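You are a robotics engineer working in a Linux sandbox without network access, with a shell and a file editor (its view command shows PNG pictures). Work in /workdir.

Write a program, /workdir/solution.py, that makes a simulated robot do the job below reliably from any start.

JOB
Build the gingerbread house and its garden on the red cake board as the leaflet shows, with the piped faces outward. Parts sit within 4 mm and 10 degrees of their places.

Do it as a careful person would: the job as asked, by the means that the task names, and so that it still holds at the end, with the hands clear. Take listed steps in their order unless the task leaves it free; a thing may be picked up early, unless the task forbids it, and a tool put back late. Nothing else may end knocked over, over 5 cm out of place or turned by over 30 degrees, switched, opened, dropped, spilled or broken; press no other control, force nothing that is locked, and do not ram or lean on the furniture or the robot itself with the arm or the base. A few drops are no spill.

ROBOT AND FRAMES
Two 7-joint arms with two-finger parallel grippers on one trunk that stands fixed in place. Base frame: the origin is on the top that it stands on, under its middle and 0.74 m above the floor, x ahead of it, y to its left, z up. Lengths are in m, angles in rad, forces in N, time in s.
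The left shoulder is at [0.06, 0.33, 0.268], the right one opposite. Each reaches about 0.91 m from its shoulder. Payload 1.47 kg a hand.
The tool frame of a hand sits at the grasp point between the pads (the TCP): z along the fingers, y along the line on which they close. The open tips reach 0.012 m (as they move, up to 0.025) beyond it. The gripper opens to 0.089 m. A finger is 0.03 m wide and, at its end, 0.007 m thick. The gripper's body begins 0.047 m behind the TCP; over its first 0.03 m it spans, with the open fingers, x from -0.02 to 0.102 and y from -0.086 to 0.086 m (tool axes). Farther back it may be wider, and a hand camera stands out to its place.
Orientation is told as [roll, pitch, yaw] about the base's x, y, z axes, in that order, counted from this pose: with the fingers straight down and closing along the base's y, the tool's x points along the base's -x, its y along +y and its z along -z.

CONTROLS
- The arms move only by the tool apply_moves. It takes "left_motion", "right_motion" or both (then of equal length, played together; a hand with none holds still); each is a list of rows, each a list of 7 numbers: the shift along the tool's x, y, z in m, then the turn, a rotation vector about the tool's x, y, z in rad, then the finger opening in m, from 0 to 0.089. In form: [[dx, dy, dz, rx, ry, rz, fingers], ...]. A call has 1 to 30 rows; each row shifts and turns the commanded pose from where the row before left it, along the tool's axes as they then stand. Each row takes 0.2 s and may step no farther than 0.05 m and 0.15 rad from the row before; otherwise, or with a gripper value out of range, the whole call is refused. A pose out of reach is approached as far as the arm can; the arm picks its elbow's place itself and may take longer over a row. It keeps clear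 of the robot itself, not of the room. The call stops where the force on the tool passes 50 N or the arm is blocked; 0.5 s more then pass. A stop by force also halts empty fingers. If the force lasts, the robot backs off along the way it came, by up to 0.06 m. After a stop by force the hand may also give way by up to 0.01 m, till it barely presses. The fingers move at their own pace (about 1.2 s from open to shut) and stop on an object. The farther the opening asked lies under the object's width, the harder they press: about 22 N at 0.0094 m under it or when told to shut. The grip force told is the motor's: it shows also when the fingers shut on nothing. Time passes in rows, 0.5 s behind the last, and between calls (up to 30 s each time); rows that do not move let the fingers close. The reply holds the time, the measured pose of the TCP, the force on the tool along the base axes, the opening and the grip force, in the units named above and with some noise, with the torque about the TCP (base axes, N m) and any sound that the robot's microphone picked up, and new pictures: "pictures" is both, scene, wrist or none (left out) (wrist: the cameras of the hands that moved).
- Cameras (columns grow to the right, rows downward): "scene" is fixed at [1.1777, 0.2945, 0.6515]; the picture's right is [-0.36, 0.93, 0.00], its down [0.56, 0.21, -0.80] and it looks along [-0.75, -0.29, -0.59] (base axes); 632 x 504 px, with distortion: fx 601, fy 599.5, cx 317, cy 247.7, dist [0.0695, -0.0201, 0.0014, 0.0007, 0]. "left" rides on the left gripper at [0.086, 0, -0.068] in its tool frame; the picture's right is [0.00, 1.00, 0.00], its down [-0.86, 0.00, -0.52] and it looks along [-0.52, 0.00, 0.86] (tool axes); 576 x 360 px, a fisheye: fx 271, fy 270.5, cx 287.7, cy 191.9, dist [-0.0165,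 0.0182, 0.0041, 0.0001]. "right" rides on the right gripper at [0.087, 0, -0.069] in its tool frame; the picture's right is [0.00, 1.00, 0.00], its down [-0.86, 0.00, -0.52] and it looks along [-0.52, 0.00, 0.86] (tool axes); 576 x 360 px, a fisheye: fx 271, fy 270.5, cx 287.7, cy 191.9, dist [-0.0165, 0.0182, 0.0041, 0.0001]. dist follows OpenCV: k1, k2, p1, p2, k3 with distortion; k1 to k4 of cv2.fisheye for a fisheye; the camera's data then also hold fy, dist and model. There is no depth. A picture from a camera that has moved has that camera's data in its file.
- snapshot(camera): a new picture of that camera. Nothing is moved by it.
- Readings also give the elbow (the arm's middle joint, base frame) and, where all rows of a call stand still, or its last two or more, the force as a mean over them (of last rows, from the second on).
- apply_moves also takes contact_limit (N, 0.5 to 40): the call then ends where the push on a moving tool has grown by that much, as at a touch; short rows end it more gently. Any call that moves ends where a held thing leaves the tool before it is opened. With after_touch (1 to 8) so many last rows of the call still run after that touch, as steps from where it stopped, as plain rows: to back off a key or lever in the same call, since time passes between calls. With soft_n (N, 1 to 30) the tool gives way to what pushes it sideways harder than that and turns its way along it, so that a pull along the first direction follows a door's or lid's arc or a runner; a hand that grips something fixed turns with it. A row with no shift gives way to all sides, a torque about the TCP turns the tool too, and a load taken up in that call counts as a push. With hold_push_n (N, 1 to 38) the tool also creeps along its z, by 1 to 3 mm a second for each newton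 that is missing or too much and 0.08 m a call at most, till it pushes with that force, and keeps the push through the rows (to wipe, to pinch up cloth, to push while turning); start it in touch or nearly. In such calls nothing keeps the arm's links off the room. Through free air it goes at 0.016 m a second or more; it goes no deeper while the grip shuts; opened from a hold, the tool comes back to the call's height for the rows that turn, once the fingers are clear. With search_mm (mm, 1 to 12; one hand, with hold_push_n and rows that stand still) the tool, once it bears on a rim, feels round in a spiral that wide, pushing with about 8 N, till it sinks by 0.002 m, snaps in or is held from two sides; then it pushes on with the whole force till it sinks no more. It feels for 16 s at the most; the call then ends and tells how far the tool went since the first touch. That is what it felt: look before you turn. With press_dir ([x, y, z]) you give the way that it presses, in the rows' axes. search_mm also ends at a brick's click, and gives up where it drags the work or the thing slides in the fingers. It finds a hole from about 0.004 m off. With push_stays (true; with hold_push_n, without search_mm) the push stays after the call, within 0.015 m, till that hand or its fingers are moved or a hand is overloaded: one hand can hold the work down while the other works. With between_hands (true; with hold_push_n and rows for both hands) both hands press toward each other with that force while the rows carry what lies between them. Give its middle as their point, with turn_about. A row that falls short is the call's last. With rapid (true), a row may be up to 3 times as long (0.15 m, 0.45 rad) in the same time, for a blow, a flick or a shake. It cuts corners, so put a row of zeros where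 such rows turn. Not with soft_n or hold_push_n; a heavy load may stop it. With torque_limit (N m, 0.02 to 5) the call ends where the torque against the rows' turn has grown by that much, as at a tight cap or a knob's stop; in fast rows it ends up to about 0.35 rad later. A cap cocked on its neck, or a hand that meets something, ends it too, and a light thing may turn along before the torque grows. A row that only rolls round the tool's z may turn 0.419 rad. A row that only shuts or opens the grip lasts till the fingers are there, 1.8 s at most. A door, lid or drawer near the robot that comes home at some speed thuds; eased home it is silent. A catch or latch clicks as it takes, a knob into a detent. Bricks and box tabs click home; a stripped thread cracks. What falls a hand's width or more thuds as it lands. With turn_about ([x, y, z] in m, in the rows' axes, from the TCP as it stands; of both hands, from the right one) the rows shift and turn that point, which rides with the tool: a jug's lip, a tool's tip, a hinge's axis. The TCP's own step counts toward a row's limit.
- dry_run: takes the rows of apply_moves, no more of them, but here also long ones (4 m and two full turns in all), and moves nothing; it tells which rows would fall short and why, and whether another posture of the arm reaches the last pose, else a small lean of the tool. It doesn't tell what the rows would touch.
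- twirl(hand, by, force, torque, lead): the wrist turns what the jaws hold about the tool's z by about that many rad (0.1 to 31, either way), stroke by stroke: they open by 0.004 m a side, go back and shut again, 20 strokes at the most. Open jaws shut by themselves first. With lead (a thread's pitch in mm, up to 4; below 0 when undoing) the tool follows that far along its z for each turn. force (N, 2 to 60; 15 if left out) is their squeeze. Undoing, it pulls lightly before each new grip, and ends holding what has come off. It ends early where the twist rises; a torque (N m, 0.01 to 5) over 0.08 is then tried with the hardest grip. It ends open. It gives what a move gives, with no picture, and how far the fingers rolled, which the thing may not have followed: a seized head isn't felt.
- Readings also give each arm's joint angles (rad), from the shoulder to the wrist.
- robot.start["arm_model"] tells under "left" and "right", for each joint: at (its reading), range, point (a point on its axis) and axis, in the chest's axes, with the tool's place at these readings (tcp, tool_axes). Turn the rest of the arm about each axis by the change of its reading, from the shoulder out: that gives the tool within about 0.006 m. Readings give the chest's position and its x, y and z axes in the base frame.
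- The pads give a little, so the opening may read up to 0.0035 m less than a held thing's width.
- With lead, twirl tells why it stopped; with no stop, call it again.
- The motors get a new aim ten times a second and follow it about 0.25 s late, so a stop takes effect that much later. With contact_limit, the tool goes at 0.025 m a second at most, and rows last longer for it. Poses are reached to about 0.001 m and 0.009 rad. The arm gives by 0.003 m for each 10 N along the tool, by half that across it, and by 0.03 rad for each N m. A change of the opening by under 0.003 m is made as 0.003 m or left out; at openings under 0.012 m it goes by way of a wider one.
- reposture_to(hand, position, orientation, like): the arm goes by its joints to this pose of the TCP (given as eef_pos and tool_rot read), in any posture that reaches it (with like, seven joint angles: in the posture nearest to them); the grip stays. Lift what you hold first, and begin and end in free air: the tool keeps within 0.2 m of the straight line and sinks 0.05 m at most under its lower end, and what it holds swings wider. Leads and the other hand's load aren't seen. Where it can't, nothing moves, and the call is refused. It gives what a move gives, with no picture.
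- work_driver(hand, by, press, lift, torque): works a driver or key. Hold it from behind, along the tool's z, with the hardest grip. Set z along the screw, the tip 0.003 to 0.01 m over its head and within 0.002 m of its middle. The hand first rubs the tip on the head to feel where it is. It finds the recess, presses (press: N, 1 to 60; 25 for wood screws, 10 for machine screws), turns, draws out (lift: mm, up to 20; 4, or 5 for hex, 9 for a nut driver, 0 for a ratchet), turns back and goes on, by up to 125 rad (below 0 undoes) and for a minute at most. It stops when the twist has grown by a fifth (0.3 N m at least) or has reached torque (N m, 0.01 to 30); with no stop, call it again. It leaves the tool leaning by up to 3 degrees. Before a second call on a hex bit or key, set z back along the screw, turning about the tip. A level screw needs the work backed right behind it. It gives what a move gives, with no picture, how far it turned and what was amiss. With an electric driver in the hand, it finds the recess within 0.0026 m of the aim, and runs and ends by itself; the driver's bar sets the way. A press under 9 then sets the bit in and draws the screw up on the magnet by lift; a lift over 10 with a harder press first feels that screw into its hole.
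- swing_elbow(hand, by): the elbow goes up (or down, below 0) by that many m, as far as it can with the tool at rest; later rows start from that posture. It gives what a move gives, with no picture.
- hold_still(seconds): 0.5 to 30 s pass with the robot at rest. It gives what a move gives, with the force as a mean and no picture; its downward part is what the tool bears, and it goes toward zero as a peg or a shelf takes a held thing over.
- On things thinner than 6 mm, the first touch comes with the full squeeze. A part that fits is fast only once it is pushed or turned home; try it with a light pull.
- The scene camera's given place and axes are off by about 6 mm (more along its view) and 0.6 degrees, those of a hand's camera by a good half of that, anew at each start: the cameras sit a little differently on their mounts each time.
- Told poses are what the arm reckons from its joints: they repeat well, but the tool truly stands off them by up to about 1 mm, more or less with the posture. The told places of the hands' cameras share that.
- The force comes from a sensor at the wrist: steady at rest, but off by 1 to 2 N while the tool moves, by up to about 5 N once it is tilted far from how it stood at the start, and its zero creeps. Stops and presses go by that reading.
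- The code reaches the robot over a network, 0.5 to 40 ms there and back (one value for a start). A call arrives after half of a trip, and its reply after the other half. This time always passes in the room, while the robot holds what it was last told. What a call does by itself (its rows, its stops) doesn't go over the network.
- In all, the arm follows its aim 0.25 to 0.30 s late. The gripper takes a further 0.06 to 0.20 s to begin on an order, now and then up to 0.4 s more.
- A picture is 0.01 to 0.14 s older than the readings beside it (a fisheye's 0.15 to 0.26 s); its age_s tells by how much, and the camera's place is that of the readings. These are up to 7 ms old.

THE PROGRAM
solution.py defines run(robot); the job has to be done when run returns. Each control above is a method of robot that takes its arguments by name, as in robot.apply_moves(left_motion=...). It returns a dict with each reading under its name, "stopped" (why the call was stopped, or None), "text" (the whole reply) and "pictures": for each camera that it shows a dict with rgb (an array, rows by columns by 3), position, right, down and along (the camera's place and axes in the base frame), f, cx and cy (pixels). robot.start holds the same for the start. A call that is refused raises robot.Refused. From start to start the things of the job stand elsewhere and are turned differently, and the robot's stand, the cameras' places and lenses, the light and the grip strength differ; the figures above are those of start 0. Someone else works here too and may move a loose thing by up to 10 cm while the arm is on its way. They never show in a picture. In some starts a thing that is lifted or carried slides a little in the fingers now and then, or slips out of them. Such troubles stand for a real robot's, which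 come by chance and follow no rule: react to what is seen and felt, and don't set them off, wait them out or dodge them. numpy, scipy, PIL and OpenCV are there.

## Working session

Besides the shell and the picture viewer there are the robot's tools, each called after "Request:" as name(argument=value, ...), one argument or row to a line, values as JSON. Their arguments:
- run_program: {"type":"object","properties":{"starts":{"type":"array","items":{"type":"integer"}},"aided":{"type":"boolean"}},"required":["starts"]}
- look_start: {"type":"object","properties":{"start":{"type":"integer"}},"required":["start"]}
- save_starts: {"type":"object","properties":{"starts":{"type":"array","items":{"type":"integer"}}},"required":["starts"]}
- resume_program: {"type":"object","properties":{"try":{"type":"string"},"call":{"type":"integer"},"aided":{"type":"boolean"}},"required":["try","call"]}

Start 0 reads:
time_s: 0.0
left_eef_pos: [0.3874, 0.2534, 0.3286]
left_tool_rot: [0.0, 0.0, 0.0]
left_contact_force: [0.0, 0.0, 0.0]
left_wrist_torque: [0.0, 0.0, 0.0]
left_width: 0.0888
left_grip_force: 0.0
left_joint angles: [1.358, -0.778, -0.761, 2.176, -0.506, 1.583, -2.386]
left_elbow: [0.0579, 0.5118, 0.5029]
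right_eef_pos: [0.5497, -0.3302, 0.2162]
right_tool_rot: [0.0, -0.001, 0.0]
right_contact_force: [0.0, 0.0, 0.0]
right_wrist_torque: [0.0, 0.0, 0.0]
right_width: 0.0888
right_grip_force: 0.1
right_joint angles: [1.834, -0.74, -1.517, 1.932, -0.764, 1.34, -2.592]
right_elbow: [0.1608, -0.5051, 0.4859]
chest position: [-0.0, 0.0, 0.2679]
chest axes: [[1.0, 0.0, 0.0], [0.0, 1.0, 0.0], [0.0, 0.0, 1.0]]
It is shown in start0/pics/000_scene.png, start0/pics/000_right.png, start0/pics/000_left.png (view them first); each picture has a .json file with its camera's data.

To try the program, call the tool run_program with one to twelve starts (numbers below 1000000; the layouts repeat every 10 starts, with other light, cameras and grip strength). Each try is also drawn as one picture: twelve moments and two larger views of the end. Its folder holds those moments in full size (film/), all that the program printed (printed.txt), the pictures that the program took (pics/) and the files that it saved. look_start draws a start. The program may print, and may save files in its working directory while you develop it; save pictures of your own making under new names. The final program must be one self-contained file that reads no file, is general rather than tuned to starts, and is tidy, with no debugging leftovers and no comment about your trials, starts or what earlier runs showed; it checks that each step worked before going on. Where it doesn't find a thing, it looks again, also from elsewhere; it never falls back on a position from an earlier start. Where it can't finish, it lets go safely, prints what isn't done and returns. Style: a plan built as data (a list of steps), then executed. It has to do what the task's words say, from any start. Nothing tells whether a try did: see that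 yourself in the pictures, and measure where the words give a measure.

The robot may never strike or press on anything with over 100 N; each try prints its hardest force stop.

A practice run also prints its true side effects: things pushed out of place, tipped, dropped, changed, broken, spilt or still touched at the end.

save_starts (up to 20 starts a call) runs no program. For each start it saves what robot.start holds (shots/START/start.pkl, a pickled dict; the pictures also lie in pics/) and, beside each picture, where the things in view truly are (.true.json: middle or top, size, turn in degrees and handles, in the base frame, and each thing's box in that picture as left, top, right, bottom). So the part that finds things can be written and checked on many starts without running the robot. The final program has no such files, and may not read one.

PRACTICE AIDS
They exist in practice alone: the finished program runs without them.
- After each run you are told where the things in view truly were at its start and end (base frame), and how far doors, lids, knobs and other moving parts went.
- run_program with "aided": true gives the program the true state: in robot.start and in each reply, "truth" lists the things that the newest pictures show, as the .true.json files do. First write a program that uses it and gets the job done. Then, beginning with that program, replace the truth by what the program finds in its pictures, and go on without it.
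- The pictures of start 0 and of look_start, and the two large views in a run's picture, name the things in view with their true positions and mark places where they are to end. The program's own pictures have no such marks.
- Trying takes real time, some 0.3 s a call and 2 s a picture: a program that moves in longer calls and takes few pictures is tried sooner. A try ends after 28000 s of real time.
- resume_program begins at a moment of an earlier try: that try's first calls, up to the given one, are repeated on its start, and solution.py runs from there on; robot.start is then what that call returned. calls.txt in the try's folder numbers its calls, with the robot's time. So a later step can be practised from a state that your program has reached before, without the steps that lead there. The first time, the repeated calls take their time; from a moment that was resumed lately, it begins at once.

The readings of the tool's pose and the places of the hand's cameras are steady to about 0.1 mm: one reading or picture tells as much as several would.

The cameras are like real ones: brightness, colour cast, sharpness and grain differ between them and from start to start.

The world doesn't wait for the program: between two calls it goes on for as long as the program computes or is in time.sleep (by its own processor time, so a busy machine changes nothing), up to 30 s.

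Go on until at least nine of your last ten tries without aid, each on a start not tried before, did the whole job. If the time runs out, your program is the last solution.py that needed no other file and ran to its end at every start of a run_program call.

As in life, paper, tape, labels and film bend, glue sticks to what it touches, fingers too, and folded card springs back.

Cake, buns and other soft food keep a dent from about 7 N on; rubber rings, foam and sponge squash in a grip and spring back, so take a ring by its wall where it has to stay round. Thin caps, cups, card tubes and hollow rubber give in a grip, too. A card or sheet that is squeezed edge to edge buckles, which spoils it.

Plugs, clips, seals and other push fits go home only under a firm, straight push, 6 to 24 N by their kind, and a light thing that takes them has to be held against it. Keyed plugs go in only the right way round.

```bash
cd /workdir; ls -laR . | head -50; cat start0/pics/*.json; nproc; free -g
```

```text
.:
total 16
drwxr-xr-x  4 agent agent 4096 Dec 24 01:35 .
drwxr-xr-x 22 root  root  4096 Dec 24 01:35 ..
drwxr-xr-x  2 agent agent 4096 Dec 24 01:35 pics
drwxr-xr-x  3 agent agent 4096 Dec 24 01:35 start0

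./pics:
total 8
drwxr-xr-x 2 agent agent 4096 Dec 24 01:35 .
drwxr-xr-x 4 agent agent 4096 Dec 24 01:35 ..

./start0:
total 12
drwxr-xr-x 3 agent agent 4096 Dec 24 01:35 .
drwxr-xr-x 4 agent agent 4096 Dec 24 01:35 ..
drwxr-xr-x 2 agent agent 4096 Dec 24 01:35 pics

./start0/pics:
total 1216
drwxr-xr-x 2 agent agent   4096 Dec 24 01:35 .
drwxr-xr-x 3 agent agent   4096 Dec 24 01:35 ..
-rw-r--r-- 1 agent agent    269 Jan  1  1970 000_left.json
-rw-r--r-- 1 agent agent 363802 Jan  1  1970 000_left.png
-rw-r--r-- 1 agent agent    270 Jan  1  1970 000_right.json
-rw-r--r-- 1 agent agent 308348 Jan  1  1970 000_right.png
-rw-r--r-- 1 agent agent    275 Jan  1  1970 000_scene.json
-rw-r--r-- 1 agent agent 545996 Jan  1  1970 000_scene.png
{"position": [0.3006, 0.2536, 0.3966], "right": [-0.002, 1.0, 0.0015], "down": [0.8558, 0.001, 0.5174], "along": [0.5174, 0.0023, -0.8558], "f": 271.0, "cx": 287.7, "cy": 191.9, "fy": 270.5, "dist": [-0.0165, 0.0182, 0.0041, 0.0001], "model": "fisheye", "age_s": 0.184}{"position": [0.4626, -0.3301, 0.2854], "right": [-0.0009, 1.0, 0.0014], "down": [0.8554, 0.0001, 0.518], "along": [0.518, 0.0017, -0.8554], "f": 271.0, "cx": 287.7, "cy": 191.9, "fy": 270.5, "dist": [-0.0165, 0.0182, 0.0041, 0.0001], "model": "fisheye", "age_s": 0.234}{"position": [1.1777, 0.2945, 0.6515], "right": [-0.3557, 0.9346, 0.0], "down": [0.556, 0.2116, -0.8038], "along": [-0.7512, -0.2859, -0.5949], "f": 601.0, "cx": 317.0, "cy": 247.7, "fy": 599.5, "dist": [0.0695, -0.0201, 0.0014, 0.0007, 0], "model": "radial", "age_s": 0.125}2
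               total        used        free      shared  buff/cache   available
Mem:               3           0           3           0           0           3
Swap:              0           0           0
```

View /workdir/start0/pics/000_scene.png

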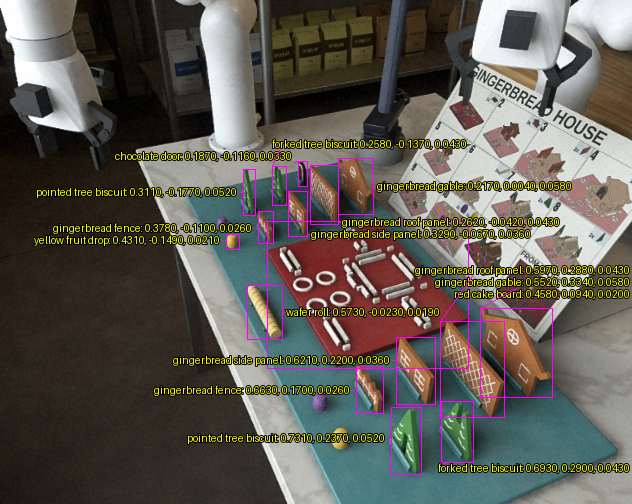

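View /workdir/start0/pics/000_right.png

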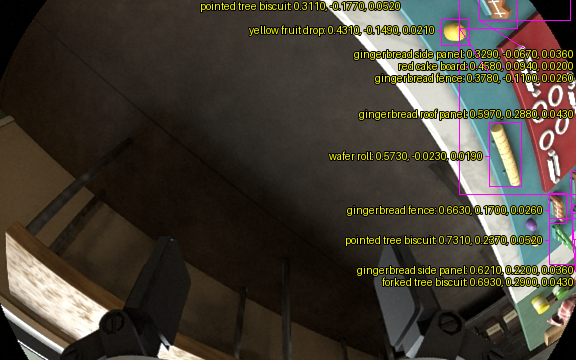

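View /workdir/start0/pics/000_left.png

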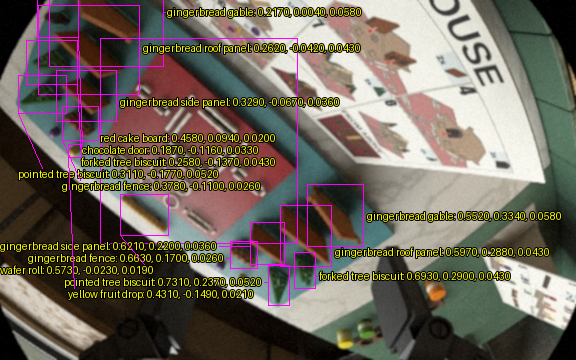

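Request:
save_starts(
  starts=[0,1,2,3,4,5,6,7,8,9,10,11,12,13,14,15,16,17,18,19],
)

```text
shots/0: start.pkl, pics/000_scene.true.json, pics/000_right.true.json, pics/000_left.true.json
shots/1: start.pkl, pics/000_scene.true.json, pics/000_right.true.json, pics/000_left.true.json
shots/2: start.pkl, pics/000_scene.true.json, pics/000_right.true.json, pics/000_left.true.json
shots/3: start.pkl, pics/000_scene.true.json, pics/000_right.true.json, pics/000_left.true.json
shots/4: start.pkl, pics/000_scene.true.json, pics/000_right.true.json, pics/000_left.true.json
shots/5: start.pkl, pics/000_scene.true.json, pics/000_right.true.json, pics/000_left.true.json
shots/6: start.pkl, pics/000_scene.true.json, pics/000_right.true.json, pics/000_left.true.json
shots/7: start.pkl, pics/000_scene.true.json, pics/000_right.true.json, pics/000_left.true.json
shots/8: start.pkl, pics/000_scene.true.json, pics/000_right.true.json, pics/000_left.true.json
shots/9: start.pkl, pics/000_scene.true.json, pics/000_right.true.json, pics/000_left.true.json
shots/10: start.pkl, pics/000_scene.true.json, pics/000_right.true.json, pics/000_left.true.json
shots/11: start.pkl, pics/000_scene.true.json, pics/000_right.true.json, pics/000_left.true.json
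shots/12: start.pkl, pics/000_scene.true.json, pics/000_right.true.json, pics/000_left.true.json
shots/13: start.pkl, pics/000_scene.true.json, pics/000_right.true.json, pics/000_left.true.json
shots/14: start.pkl, pics/000_scene.true.json, pics/000_right.true.json, pics/000_left.true.json
shots/15: start.pkl, pics/000_scene.true.json, pics/000_right.true.json, pics/000_left.true.json
shots/16: start.pkl, pics/000_scene.true.json, pics/000_right.true.json, pics/000_left.true.json
shots/17: start.pkl, pics/000_scene.true.json, pics/000_right.true.json, pics/000_left.true.json
shots/18: start.pkl, pics/000_scene.true.json, pics/000_right.true.json, pics/000_left.true.json
shots/19: start.pkl, pics/000_scene.true.json, pics/000_right.true.json, pics/000_left.true.json
```

Request:
look_start(
  start=1,
)

```text
time_s: 0.0
left_eef_pos: [0.4131, 0.2089, 0.2807]
left_tool_rot: [0.0, 0.0, 0.0]
left_contact_force: [0.0, 0.0, 0.0]
left_wrist_torque: [0.0, 0.0, 0.0]
left_width: 0.0889
left_grip_force: 0.0
left_joint angles: [0.887, -0.403, -0.475, 2.239, -0.188, 1.272, -2.639]
left_elbow: [0.033, 0.4008, 0.556]
right_eef_pos: [0.5498, -0.3304, 0.2808]
right_tool_rot: [0.0, -0.002, -0.002]
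right_contact_force: [0.0, 0.0, 0.0]
right_wrist_torque: [0.0, 0.0, 0.0]
right_width: 0.0889
right_grip_force: 0.0
right_joint angles: [1.81, -0.621, -1.464, 1.806, -0.625, 1.44, -2.677]
right_elbow: [0.15, -0.479, 0.5093]
chest position: [0.0, -0.0001, 0.2679]
chest axes: [[1.0, 0.0, 0.0], [0.0, 1.0, 0.0], [0.0, 0.0, 1.0]]
pictures: runs/002_start1/pics/000_scene.png, runs/002_start1/pics/000_right.png, runs/002_start1/pics/000_left.png
```

```bash
cd /workdir; ls shots/0/pics; cat shots/0/pics/000_scene.true.json; echo; python3 -c "
import pickle
s=pickle.load(open('shots/0/start.pkl','rb'))
for k,v in s.items():
    if k=='pictures':
        for c,p in v.items(): print(c,{a:(b if a!='rgb' else b.shape) for a,b in p.items()})
    else: print(k,repr(v))
"; python3 -c "import cv2,scipy,numpy,sys;print(cv2.__version__,scipy.__version__,numpy.__version__,sys.version)"; pip list 2>/dev/null
```

```text
000_left.json
000_left.png
000_left.true.json
000_right.json
000_right.png
000_right.true.json
000_scene.json
000_scene.png
000_scene.true.json
{"time_s": 0.0, "things": [{"name": "red cake board", "centre": [0.458, 0.094, 0.02], "size": [0.28, 0.22, 0.02], "yaw": 45.0, "tilt": 0, "foot_top_z": [0.01, 0.03], "box": [267, 221, 468, 368]}, {"name": "gingerbread gable", "centre": [0.217, 0.004, 0.058], "size": [0.137, 0.007, 0.095], "yaw": 45.0, "tilt": 0, "foot_top_z": [0.01, 0.105], "box": [338, 158, 373, 214]}, {"name": "gingerbread gable", "centre": [0.552, 0.334, 0.058], "size": [0.137, 0.007, 0.095], "yaw": 45.0, "tilt": 0, "foot_top_z": [0.01, 0.105], "box": [480, 308, 552, 397]}, {"name": "gingerbread roof panel", "centre": [0.262, -0.042, 0.043], "size": [0.115, 0.007, 0.066], "yaw": 45.0, "tilt": 0, "foot_top_z": [0.01, 0.076], "box": [310, 165, 338, 224]}, {"name":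 "gingerbread roof panel", "centre": [0.597, 0.288, 0.043], "size": [0.115, 0.007, 0.066], "yaw": 45.0, "tilt": 0, "foot_top_z": [0.01, 0.076], "box": [440, 321, 504, 417]}, {"name": "gingerbread side panel", "centre": [0.329, -0.067, 0.036], "size": [0.076, 0.007, 0.052], "yaw": 45.0, "tilt": 0, "foot_top_z": [0.01, 0.062], "box": [288, 191, 307, 236]}, {"name": "gingerbread side panel", "centre": [0.621, 0.22, 0.036], "size": [0.076, 0.007, 0.052], "yaw": 45.0, "tilt": 0, "foot_top_z": [0.01, 0.062], "box": [396, 337, 435, 404]}, {"name": "chocolate door", "centre": [0.187, -0.116, 0.033], "size": [0.03, 0.007, 0.046], "yaw": 45.0, "tilt": 0, "foot_top_z": [0.01, 0.056], "box": [298, 161, 307, 186]}, {"name": "forked tree biscuit", "centre": [0.258, -0.137, 0.043], "size": [0.056, 0.007, 0.066], "yaw": 45.0, "tilt": 0, "foot_top_z": [0.01, 0.076], "box": [272, 166, 286, 205]}, {"name": "pointed tree biscuit", "centre": [0.311, -0.177, 0.052], "size": [0.056, 0.007, 0.084], "yaw": 45.0, "tilt": 0, "foot_top_z": [0.01, 0.094], "box": [243, 169, 255, 215]}, {"name": "gingerbread fence", "centre": [0.378, -0.11, 0.026], "size": [0.06, 0.007, 0.031], "yaw": 45.0, "tilt": 0, "foot_top_z": [0.01, 0.041], "box": [258, 211, 273, 243]}, {"name": "forked tree biscuit", "centre": [0.693, 0.29, 0.043], "size": [0.056, 0.007, 0.066], "yaw": 45.0, "tilt": 0, "foot_top_z": [0.01, 0.076], "box": [441, 401, 473, 462]}, {"name": "pointed tree biscuit", "centre": [0.731, 0.237, 0.052], "size": [0.056, 0.007, 0.084], "yaw": 45.0, "tilt": 0, "foot_top_z": [0.01, 0.094], "box": [391, 407, 421, 474]}, {"name": "gingerbread fence", "centre": [0.663, 0.17, 0.026], "size": [0.06, 0.007, 0.031], "yaw": 45.0, "tilt": 0, "foot_top_z": [0.01, 0.041], "box": [356, 366, 383, 413]}, {"name": "wafer roll",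 "centre": [0.573, -0.023, 0.019], "size": [0.018, 0.018, 0.11], "yaw": -45.0, "tilt": 90, "foot_top_z": [0.01, 0.028], "box": [247, 285, 282, 339]}, {"name": "yellow fruit drop", "centre": [0.431, -0.149, 0.021], "size": [0.02, 0.02, 0.022], "yaw": 45.0, "tilt": 0, "foot_top_z": [0.01, 0.032], "box": [226, 234, 239, 249]}]}
stopped None
text 'time_s: 0.0\nleft_eef_pos: [0.3874, 0.2534, 0.3286]\nleft_tool_rot: [0.0, 0.0, 0.0]\nleft_contact_force: [0.0, 0.0, 0.0]\nleft_wrist_torque: [0.0, 0.0, 0.0]\nleft_width: 0.0888\nleft_grip_force: 0.0\nleft_joint angles: [1.358, -0.778, -0.761, 2.176, -0.506, 1.583, -2.386]\nleft_elbow: [0.0579, 0.5118, 0.5029]\nright_eef_pos: [0.5497, -0.3302, 0.2162]\nright_tool_rot: [0.0, -0.001, 0.0]\nright_contact_force: [0.0, 0.0, 0.0]\nright_wrist_torque: [0.0, 0.0, 0.0]\nright_width: 0.0888\nright_grip_force: 0.1\nright_joint angles: [1.834, -0.74, -1.517, 1.932, -0.764, 1.34, -2.592]\nright_elbow: [0.1608, -0.5051, 0.4859]\nchest position: [-0.0, 0.0, 0.2679]\nchest axes: [[1.0, 0.0, 0.0], [0.0, 1.0, 0.0], [0.0, 0.0, 1.0]]'
time_s 0.0
left_eef_pos [0.3874, 0.2534, 0.3286]
left_tool_rot [0.0, 0.0, 0.0]
left_contact_force [0.0, 0.0, 0.0]
left_wrist_torque [0.0, 0.0, 0.0]
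left_width 0.0888
left_grip_force 0.0
left_joint angles [1.358, -0.778, -0.761, 2.176, -0.506, 1.583, -2.386]
left_elbow [0.0579, 0.5118, 0.5029]
right_eef_pos [0.5497, -0.3302, 0.2162]
right_tool_rot [0.0, -0.001, 0.0]
right_contact_force [0.0, 0.0, 0.0]
right_wrist_torque [0.0, 0.0, 0.0]
right_width 0.0888
right_grip_force 0.1
right_joint angles [1.834, -0.74, -1.517, 1.932, -0.764, 1.34, -2.592]
right_elbow [0.1608, -0.5051, 0.4859]
chest position [-0.0, 0.0, 0.2679]
chest axes [[1.0, 0.0, 0.0], [0.0, 1.0, 0.0], [0.0, 0.0, 1.0]]
scene {'position': array([1.1777, 0.2945, 0.6515]), 'right': array([-0.3557,  0.9346,  0.    ]), 'down': array([ 0.556 ,  0.2116, -0.8038]), 'along': array([-0.7512, -0.2859, -0.5949]), 'f': 601.0, 'cx': 317.0, 'cy': 247.7, 'fy': 599.5, 'dist': array([ 0.0695, -0.0201,  0.0014,  0.0007,  0.    ]), 'model': 'radial', 'age_s': 0.125, 'rgb': (504, 632, 3)}
right {'position': array([ 0.4626, -0.3301,  0.2854]), 'right': array([-9.0e-04,  1.0e+00,  1.4e-03]), 'down': array([8.554e-01, 1.000e-04, 5.180e-01]), 'along': array([ 0.518 ,  0.0017, -0.8554]), 'f': 271.0, 'cx': 287.7, 'cy': 191.9, 'fy': 270.5, 'dist': array([-0.0165,  0.0182,  0.0041,  0.0001]), 'model': 'fisheye', 'age_s': 0.234, 'rgb': (360, 576, 3)}
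left {'position': array([0.3006, 0.2536, 0.3966]), 'right': array([-0.002 ,  1.    ,  0.0015]), 'down': array([0.8558, 0.001 , 0.5174]), 'along': array([ 0.5174,  0.0023, -0.8558]), 'f': 271.0, 'cx': 287.7, 'cy': 191.9, 'fy': 270.5, 'dist': array([-0.0165,  0.0182,  0.0041,  0.0001]), 'model': 'fisheye', 'age_s': 0.184, 'rgb': (360, 576, 3)}
arm_model {'left': {'at': [1.35734, -0.77789, -0.76044, 2.17643, -0.50527, 1.58319, -2.38656], 'range': [[-3.05433, 3.05433], [-2.02458, 2.05949], [-3.05433, 3.05433], [-0.05236, 3.15905], [-3.05433, 3.05433], [-1.65806, 3.10669], [-3.05433, 3.05433]], 'point': [[0.06, 0.33, 0.0], [0.06, 0.33, 0.0], [0.0164, 0.531, 0.2088], [0.0575, 0.5121, 0.2355], [0.3321, 0.3054, 0.3076], [0.3321, 0.3054, 0.3076], [0.3875, 0.2533, 0.2106]], 'axis': [[0.0, 0.0, -1.0], [0.9773, 0.2119, 0.0], [0.1487, -0.6858, -0.7124], [0.6041, 0.6334, -0.4837], [-0.7283, 0.6851, -0.0125], [0.6852, 0.7284, 0.0004], [-0.0003, -0.0002, 1.0]], 'slides': [False, False, False, False, False, False, False], 'tcp': [0.3875, 0.2534, 0.0608], 'tool_axes': [[-1.0, -0.0002, -0.0003], [-0.0002, 1.0, 0.0002], [0.0003, 0.0002, -1.0]]}, 'right': {'at': [1.83364, -0.73932, -1.51739, 1.9326, -0.76358, 1.34006, -2.59094], 'range': [[-3.05433, 3.05433], [-2.02458, 2.05949], [-3.05433, 3.05433], [-0.05236, 3.15905], [-3.05433, 3.05433], [-1.65806, 3.10669], [-3.05433, 3.05433]], 'point': [[0.06, -0.33, 0.0], [0.06, -0.33, 0.0], [0.1113, -0.5206, 0.2165], [0.1614, -0.505, 0.2184], [0.4846, -0.3698, 0.1949], [0.4846, -0.3698, 0.1949], [0.5495, -0.3301, 0.0979]], 'axis': [[0.0, 0.0, 1.0], [-0.9656, -0.2599, 0.0], [0.1751, -0.6507, 0.7389], [-0.2433, 0.6986, 0.6729], [0.8303, 0.5087, -0.2279], [-0.5225, 0.8526, -0.0007], [0.001, -0.0002, -1.0]], 'slides': [False, False, False, False, False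, False, False], 'tcp': [0.5497, -0.3301, -0.0519], 'tool_axes': [[-1.0, 0.0007, -0.001], [0.0007, 1.0, -0.0002], [0.001, -0.0002, -1.0]]}}
4.12.0 1.16.1 2.3.5 3.13.15 (main, Aug  5 2026, 12:25:43) [GCC 15.3.0]
```

View /workdir/runs/002_start1/pics/000_scene.png

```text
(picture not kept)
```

```bash
cd /workdir; mkdir -p v; python3 -c "
import cv2,numpy as np,json
im=cv2.imread('shots/0/pics/000_scene.png')
cv2.imwrite('v/a.png',cv2.resize(im[40:504,160:632],None,fx=3,fy=3,interpolation=cv2.INTER_CUBIC))
ims=[cv2.imread(f'shots/{i}/pics/000_scene.png') for i in range(12)]
cv2.imwrite('v/b.png',np.vstack([np.hstack(ims[i*3:i*3+3]) for i in range(2)]))
cv2.imwrite('v/c.png',np.vstack([np.hstack(ims[i*3:i*3+3]) for i in range(2,4)]))
for i in range(20):
    th={}
    L=[]
    for c in ['scene','left','right']:
        for t in json.load(open(f'shots/{i}/pics/000_{c}.true.json'))['things']:
            th[(t['name'],tuple(t['centre']))]=t
    b=[t for t in th.values() if t['name']=='red cake board'][0]
    print(i,b['centre'],b['yaw'],b['size'])
    if i>=10: continue
    a=np.radians(b['yaw']);R=np.array([[np.cos(a),np.sin(a)],[-np.sin(a),np.cos(a)]])
    for t in th.values():
        print('    ',t['name'],np.round(R@(np.array(t['centre'][:2])-b['centre'][:2]),3),t['centre'][2],t['size'],t['yaw'],t['tilt'])
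"
```

```text
0 [0.458, 0.094, 0.02] 45.0 [0.28, 0.22, 0.02]
     red cake board [0. 0.] 0.02 [0.28, 0.22, 0.02] 45.0 0
     gingerbread gable [-0.234  0.107] 0.058 [0.137, 0.007, 0.095] 45.0 0
     gingerbread gable [0.236 0.103] 0.058 [0.137, 0.007, 0.095] 45.0 0
     gingerbread roof panel [-0.235  0.042] 0.043 [0.115, 0.007, 0.066] 45.0 0
     gingerbread roof panel [0.235 0.039] 0.043 [0.115, 0.007, 0.066] 45.0 0
     gingerbread side panel [-0.205 -0.023] 0.036 [0.076, 0.007, 0.052] 45.0 0
     gingerbread side panel [ 0.204 -0.026] 0.036 [0.076, 0.007, 0.052] 45.0 0
     chocolate door [-0.34   0.043] 0.033 [0.03, 0.007, 0.046] 45.0 0
     forked tree biscuit [-0.305 -0.022] 0.043 [0.056, 0.007, 0.066] 45.0 0
     pointed tree biscuit [-0.296 -0.088] 0.052 [0.056, 0.007, 0.084] 45.0 0
     gingerbread fence [-0.201 -0.088] 0.026 [0.06, 0.007, 0.031] 45.0 0
     forked tree biscuit [ 0.305 -0.028] 0.043 [0.056, 0.007, 0.066] 45.0 0
     pointed tree biscuit [ 0.294 -0.092] 0.052 [0.056, 0.007, 0.084] 45.0 0
     gingerbread fence [ 0.199 -0.091] 0.026 [0.06, 0.007, 0.031] 45.0 0
     wafer roll [-0.001 -0.164] 0.019 [0.018, 0.018, 0.11] -45.0 90
     yellow fruit drop [-0.191 -0.153] 0.021 [0.02, 0.02, 0.022] 45.0 0
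1 [0.417, 0.03, 0.02] 44.0 [0.28, 0.22, 0.02]
     red cake board [0. 0.] 0.02 [0.28, 0.22, 0.02] 44.0 0
     gingerbread gable [-0.234  0.106] 0.058 [0.137, 0.007, 0.095] 44.0 0
     gingerbread gable [0.236 0.103] 0.058 [0.137, 0.007, 0.095] 44.0 0
     gingerbread roof panel [-0.235  0.042] 0.043 [0.115, 0.007, 0.066] 44.0 0
     gingerbread roof panel [0.236 0.038] 0.043 [0.115, 0.007, 0.066] 44.0 0
     gingerbread side panel [-0.205 -0.024] 0.036 [0.076, 0.007, 0.052] 44.0 0
     gingerbread side panel [ 0.205 -0.027] 0.036 [0.076, 0.007, 0.052] 44.0 0
     chocolate door [-0.34   0.042] 0.033 [0.03, 0.007, 0.046] 44.0 0
     forked tree biscuit [-0.306 -0.023] 0.043 [0.056, 0.007, 0.066] 44.0 0
     pointed tree biscuit [-0.295 -0.089] 0.052 [0.056, 0.007, 0.084] 44.0 0
     gingerbread fence [-0.201 -0.088] 0.026 [0.06, 0.007, 0.031] 44.0 0
     forked tree biscuit [ 0.305 -0.027] 0.043 [0.056, 0.007, 0.066] 44.0 0
     pointed tree biscuit [ 0.294 -0.092] 0.052 [0.056, 0.007, 0.084] 44.0 0
     gingerbread fence [ 0.2   -0.091] 0.026 [0.06, 0.007, 0.031] 44.0 0
     wafer roll [-0.001 -0.166] 0.019 [0.018, 0.018, 0.11] -46.0 90
     yellow fruit drop [-0.191 -0.153] 0.021 [0.02, 0.02, 0.022] 44.0 0
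2 [0.414, 0.028, 0.02] 47.0 [0.28, 0.22, 0.02]
     red cake board [0. 0.] 0.02 [0.28, 0.22, 0.02] 47.0 0
     gingerbread gable [-0.236  0.104] 0.058 [0.137, 0.007, 0.095] 47.0 0
     gingerbread gable [0.235 0.104] 0.058 [0.137, 0.007, 0.095] 47.0 0
     gingerbread roof panel [-0.235  0.039] 0.043 [0.115, 0.007, 0.066] 47.0 0
     gingerbread roof panel [0.235 0.04 ] 0.043 [0.115, 0.007, 0.066] 47.0 0
     gingerbread side panel [-0.205 -0.025] 0.036 [0.076, 0.007, 0.052] 47.0 0
     gingerbread side panel [ 0.205 -0.025] 0.036 [0.076, 0.007, 0.052] 47.0 0
     chocolate door [-0.34   0.039] 0.033 [0.03, 0.007, 0.046] 47.0 0
     forked tree biscuit [-0.305 -0.026] 0.043 [0.056, 0.007, 0.066] 47.0 0
     pointed tree biscuit [-0.295 -0.091] 0.052 [0.056, 0.007, 0.084] 47.0 0
     gingerbread fence [-0.2   -0.091] 0.026 [0.06, 0.007, 0.031] 47.0 0
     forked tree biscuit [ 0.305 -0.025] 0.043 [0.056, 0.007, 0.066] 47.0 0
     pointed tree biscuit [ 0.295 -0.09 ] 0.052 [0.056, 0.007, 0.084] 47.0 0
     gingerbread fence [ 0.201 -0.09 ] 0.026 [0.06, 0.007, 0.031] 47.0 0
     wafer roll [-0.    -0.166] 0.019 [0.018, 0.018, 0.11] -43.0 90
     yellow fruit drop [-0.19  -0.155] 0.021 [0.02, 0.02, 0.022] 47.0 0
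3 [0.42, 0.032, 0.02] 44.0 [0.28, 0.22, 0.02]
     red cake board [0. 0.] 0.02 [0.28, 0.22, 0.02] 44.0 0
     gingerbread gable [-0.235  0.103] 0.058 [0.137, 0.007, 0.095] 44.0 0
     gingerbread gable [0.234 0.106] 0.058 [0.137, 0.007, 0.095] 44.0 0
     gingerbread roof panel [-0.235  0.039] 0.043 [0.115, 0.007, 0.066] 44.0 0
     gingerbread roof panel [0.235 0.041] 0.043 [0.115, 0.007, 0.066] 44.0 0
     gingerbread side panel [-0.205 -0.026] 0.036 [0.076, 0.007, 0.052] 44.0 0
     gingerbread side panel [ 0.205 -0.024] 0.036 [0.076, 0.007, 0.052] 44.0 0
     chocolate door [-0.34   0.038] 0.033 [0.03, 0.007, 0.046] 44.0 0
     forked tree biscuit [-0.305 -0.027] 0.043 [0.056, 0.007, 0.066] 44.0 0
     pointed tree biscuit [-0.294 -0.091] 0.052 [0.056, 0.007, 0.084] 44.0 0
     gingerbread fence [-0.199 -0.091] 0.026 [0.06, 0.007, 0.031] 44.0 0
     forked tree biscuit [ 0.305 -0.024] 0.043 [0.056, 0.007, 0.066] 44.0 0
     pointed tree biscuit [ 0.295 -0.089] 0.052 [0.056, 0.007, 0.084] 44.0 0
     gingerbread fence [ 0.2   -0.089] 0.026 [0.06, 0.007, 0.031] 44.0 0
     wafer roll [ 0.001 -0.165] 0.019 [0.018, 0.018, 0.11] -46.0 90
     yellow fruit drop [-0.19  -0.156] 0.021 [0.02, 0.02, 0.022] 44.0 0
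4 [0.462, 0.085, 0.02] 45.0 [0.28, 0.22, 0.02]
     red cake board [0. 0.] 0.02 [0.28, 0.22, 0.02] 45.0 0
     gingerbread gable [-0.235  0.105] 0.058 [0.137, 0.007, 0.095] 45.0 0
     gingerbread gable [0.235 0.106] 0.058 [0.137, 0.007, 0.095] 45.0 0
     gingerbread roof panel [-0.235  0.04 ] 0.043 [0.115, 0.007, 0.066] 45.0 0
     gingerbread roof panel [0.235 0.041] 0.043 [0.115, 0.007, 0.066] 45.0 0
     gingerbread side panel [-0.204 -0.025] 0.036 [0.076, 0.007, 0.052] 45.0 0
     gingerbread side panel [ 0.205 -0.024] 0.036 [0.076, 0.007, 0.052] 45.0 0
     chocolate door [-0.34  0.04] 0.033 [0.03, 0.007, 0.046] 45.0 0
     forked tree biscuit [-0.305 -0.025] 0.043 [0.056, 0.007, 0.066] 45.0 0
     pointed tree biscuit [-0.295 -0.09 ] 0.052 [0.056, 0.007, 0.084] 45.0 0
     gingerbread fence [-0.2  -0.09] 0.026 [0.06, 0.007, 0.031] 45.0 0
     forked tree biscuit [ 0.305 -0.024] 0.043 [0.056, 0.007, 0.066] 45.0 0
     pointed tree biscuit [ 0.296 -0.089] 0.052 [0.056, 0.007, 0.084] 45.0 0
     gingerbread fence [ 0.201 -0.089] 0.026 [0.06, 0.007, 0.031] 45.0 0
     wafer roll [ 0.001 -0.165] 0.019 [0.018, 0.018, 0.11] -45.0 90
     yellow fruit drop [-0.19  -0.155] 0.021 [0.02, 0.02, 0.022] 45.0 0
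5 [0.444, 0.07, 0.02] 43.0 [0.28, 0.22, 0.02]
     red cake board [0. 0.] 0.02 [0.28, 0.22, 0.02] 43.0 0
     gingerbread gable [-0.235  0.104] 0.058 [0.137, 0.007, 0.095] 43.0 0
     gingerbread gable [0.235 0.105] 0.058 [0.137, 0.007, 0.095] 43.0 0
     gingerbread roof panel [-0.235  0.04 ] 0.043 [0.115, 0.007, 0.066] 43.0 0
     gingerbread roof panel [0.235 0.041] 0.043 [0.115, 0.007, 0.066] 43.0 0
     gingerbread side panel [-0.205 -0.025] 0.036 [0.076, 0.007, 0.052] 43.0 0
     gingerbread side panel [ 0.205 -0.025] 0.036 [0.076, 0.007, 0.052] 43.0 0
     chocolate door [-0.34  0.04] 0.033 [0.03, 0.007, 0.046] 43.0 0
     forked tree biscuit [-0.305 -0.026] 0.043 [0.056, 0.007, 0.066] 43.0 0
     pointed tree biscuit [-0.295 -0.09 ] 0.052 [0.056, 0.007, 0.084] 43.0 0
     gingerbread fence [-0.2  -0.09] 0.026 [0.06, 0.007, 0.031] 43.0 0
     forked tree biscuit [ 0.305 -0.025] 0.043 [0.056, 0.007, 0.066] 43.0 0
     pointed tree biscuit [ 0.295 -0.089] 0.052 [0.056, 0.007, 0.084] 43.0 0
     gingerbread fence [ 0.2   -0.089] 0.026 [0.06, 0.007, 0.031] 43.0 0
     wafer roll [ 0.001 -0.165] 0.019 [0.018, 0.018, 0.11] -47.0 90
     yellow fruit drop [-0.19  -0.155] 0.021 [0.02, 0.02, 0.022] 43.0 0
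6 [0.451, 0.049, 0.02] 45.0 [0.28, 0.22, 0.02]
     red cake board [0. 0.] 0.02 [0.28, 0.22, 0.02] 45.0 0
     gingerbread gable [-0.235  0.104] 0.058 [0.137, 0.007, 0.095] 45.0 0
     gingerbread gable [0.235 0.107] 0.058 [0.137, 0.007, 0.095] 45.0 0
     gingerbread roof panel [-0.235  0.038] 0.043 [0.115, 0.007, 0.066] 45.0 0
     gingerbread roof panel [0.235 0.042] 0.043 [0.115, 0.007, 0.066] 45.0 0
     gingerbread side panel [-0.204 -0.026] 0.036 [0.076, 0.007, 0.052] 45.0 0
     gingerbread side panel [ 0.206 -0.023] 0.036 [0.076, 0.007, 0.052] 45.0 0
     chocolate door [-0.34   0.037] 0.033 [0.03, 0.007, 0.046] 45.0 0
     forked tree biscuit [-0.304 -0.027] 0.043 [0.056, 0.007, 0.066] 45.0 0
     pointed tree biscuit [-0.294 -0.092] 0.052 [0.056, 0.007, 0.084] 45.0 0
     gingerbread fence [-0.199 -0.091] 0.026 [0.06, 0.007, 0.031] 45.0 0
     forked tree biscuit [ 0.305 -0.023] 0.043 [0.056, 0.007, 0.066] 45.0 0
     pointed tree biscuit [ 0.296 -0.087] 0.052 [0.056, 0.007, 0.084] 45.0 0
     gingerbread fence [ 0.201 -0.088] 0.026 [0.06, 0.007, 0.031] 45.0 0
     wafer roll [ 0.002 -0.165] 0.019 [0.018, 0.018, 0.11] -45.0 90
     yellow fruit drop [-0.189 -0.156] 0.021 [0.02, 0.02, 0.022] 45.0 0
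7 [0.391, 0.023, 0.02] 43.0 [0.28, 0.22, 0.02]
     red cake board [0. 0.] 0.02 [0.28, 0.22, 0.02] 43.0 0
     gingerbread gable [-0.234  0.105] 0.058 [0.137, 0.007, 0.095] 43.0 0
     gingerbread gable [0.235 0.105] 0.058 [0.137, 0.007, 0.095] 43.0 0
     gingerbread roof panel [-0.235  0.04 ] 0.043 [0.115, 0.007, 0.066] 43.0 0
     gingerbread roof panel [0.236 0.04 ] 0.043 [0.115, 0.007, 0.066] 43.0 0
     gingerbread side panel [-0.204 -0.026] 0.036 [0.076, 0.007, 0.052] 43.0 0
     gingerbread side panel [ 0.205 -0.025] 0.036 [0.076, 0.007, 0.052] 43.0 0
     chocolate door [-0.34  0.04] 0.033 [0.03, 0.007, 0.046] 43.0 0
     forked tree biscuit [-0.305 -0.025] 0.043 [0.056, 0.007, 0.066] 43.0 0
     pointed tree biscuit [-0.295 -0.09 ] 0.052 [0.056, 0.007, 0.084] 43.0 0
     gingerbread fence [-0.199 -0.09 ] 0.026 [0.06, 0.007, 0.031] 43.0 0
     forked tree biscuit [ 0.305 -0.025] 0.043 [0.056, 0.007, 0.066] 43.0 0
     pointed tree biscuit [ 0.295 -0.089] 0.052 [0.056, 0.007, 0.084] 43.0 0
     gingerbread fence [ 0.201 -0.09 ] 0.026 [0.06, 0.007, 0.031] 43.0 0
     wafer roll [ 0.001 -0.165] 0.019 [0.018, 0.018, 0.11] -47.0 90
     yellow fruit drop [-0.19  -0.155] 0.021 [0.02, 0.02, 0.022] 43.0 0
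8 [0.437, 0.067, 0.02] 46.0 [0.28, 0.22, 0.02]
     red cake board [0. 0.] 0.02 [0.28, 0.22, 0.02] 46.0 0
     gingerbread gable [-0.236  0.103] 0.058 [0.137, 0.007, 0.095] 46.0 0
     gingerbread gable [0.234 0.106] 0.058 [0.137, 0.007, 0.095] 46.0 0
     gingerbread roof panel [-0.236  0.038] 0.043 [0.115, 0.007, 0.066] 46.0 0
     gingerbread roof panel [0.234 0.041] 0.043 [0.115, 0.007, 0.066] 46.0 0
     gingerbread side panel [-0.205 -0.027] 0.036 [0.076, 0.007, 0.052] 46.0 0
     gingerbread side panel [ 0.205 -0.024] 0.036 [0.076, 0.007, 0.052] 46.0 0
     chocolate door [-0.34   0.037] 0.033 [0.03, 0.007, 0.046] 46.0 0
     forked tree biscuit [-0.305 -0.028] 0.043 [0.056, 0.007, 0.066] 46.0 0
     pointed tree biscuit [-0.294 -0.092] 0.052 [0.056, 0.007, 0.084] 46.0 0
     gingerbread fence [-0.199 -0.092] 0.026 [0.06, 0.007, 0.031] 46.0 0
     forked tree biscuit [ 0.305 -0.024] 0.043 [0.056, 0.007, 0.066] 46.0 0
     pointed tree biscuit [ 0.295 -0.089] 0.052 [0.056, 0.007, 0.084] 46.0 0
     gingerbread fence [ 0.2   -0.089] 0.026 [0.06, 0.007, 0.031] 46.0 0
     wafer roll [ 0.001 -0.166] 0.019 [0.018, 0.018, 0.11] -44.0 90
     yellow fruit drop [-0.189 -0.157] 0.021 [0.02, 0.02, 0.022] 46.0 0
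9 [0.426, 0.045, 0.02] 45.0 [0.28, 0.22, 0.02]
     red cake board [0. 0.] 0.02 [0.28, 0.22, 0.02] 45.0 0
     gingerbread gable [-0.234  0.107] 0.058 [0.137, 0.007, 0.095] 45.0 0
     gingerbread gable [0.236 0.103] 0.058 [0.137, 0.007, 0.095] 45.0 0
     gingerbread roof panel [-0.235  0.042] 0.043 [0.115, 0.007, 0.066] 45.0 0
     gingerbread roof panel [0.235 0.038] 0.043 [0.115, 0.007, 0.066] 45.0 0
     gingerbread side panel [-0.206 -0.023] 0.036 [0.076, 0.007, 0.052] 45.0 0
     gingerbread side panel [ 0.204 -0.026] 0.036 [0.076, 0.007, 0.052] 45.0 0
     chocolate door [-0.339  0.042] 0.033 [0.03, 0.007, 0.046] 45.0 0
     forked tree biscuit [-0.305 -0.023] 0.043 [0.056, 0.007, 0.066] 45.0 0
     pointed tree biscuit [-0.296 -0.088] 0.052 [0.056, 0.007, 0.084] 45.0 0
     gingerbread fence [-0.202 -0.088] 0.026 [0.06, 0.007, 0.031] 45.0 0
     forked tree biscuit [ 0.305 -0.028] 0.043 [0.056, 0.007, 0.066] 45.0 0
     pointed tree biscuit [ 0.294 -0.092] 0.052 [0.056, 0.007, 0.084] 45.0 0
     gingerbread fence [ 0.199 -0.091] 0.026 [0.06, 0.007, 0.031] 45.0 0
     wafer roll [-0.001 -0.165] 0.019 [0.018, 0.018, 0.11] -45.0 90
     yellow fruit drop [-0.192 -0.153] 0.021 [0.02, 0.02, 0.022] 45.0 0
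10 [0.458, 0.094, 0.02] 45.0 [0.28, 0.22, 0.02]
11 [0.417, 0.03, 0.02] 44.0 [0.28, 0.22, 0.02]
12 [0.414, 0.028, 0.02] 47.0 [0.28, 0.22, 0.02]
13 [0.42, 0.032, 0.02] 44.0 [0.28, 0.22, 0.02]
14 [0.462, 0.085, 0.02] 45.0 [0.28, 0.22, 0.02]
15 [0.444, 0.07, 0.02] 43.0 [0.28, 0.22, 0.02]
16 [0.451, 0.049, 0.02] 45.0 [0.28, 0.22, 0.02]
17 [0.391, 0.023, 0.02] 43.0 [0.28, 0.22, 0.02]
18 [0.437, 0.067, 0.02] 46.0 [0.28, 0.22, 0.02]
19 [0.426, 0.045, 0.02] 45.0 [0.28, 0.22, 0.02]
```

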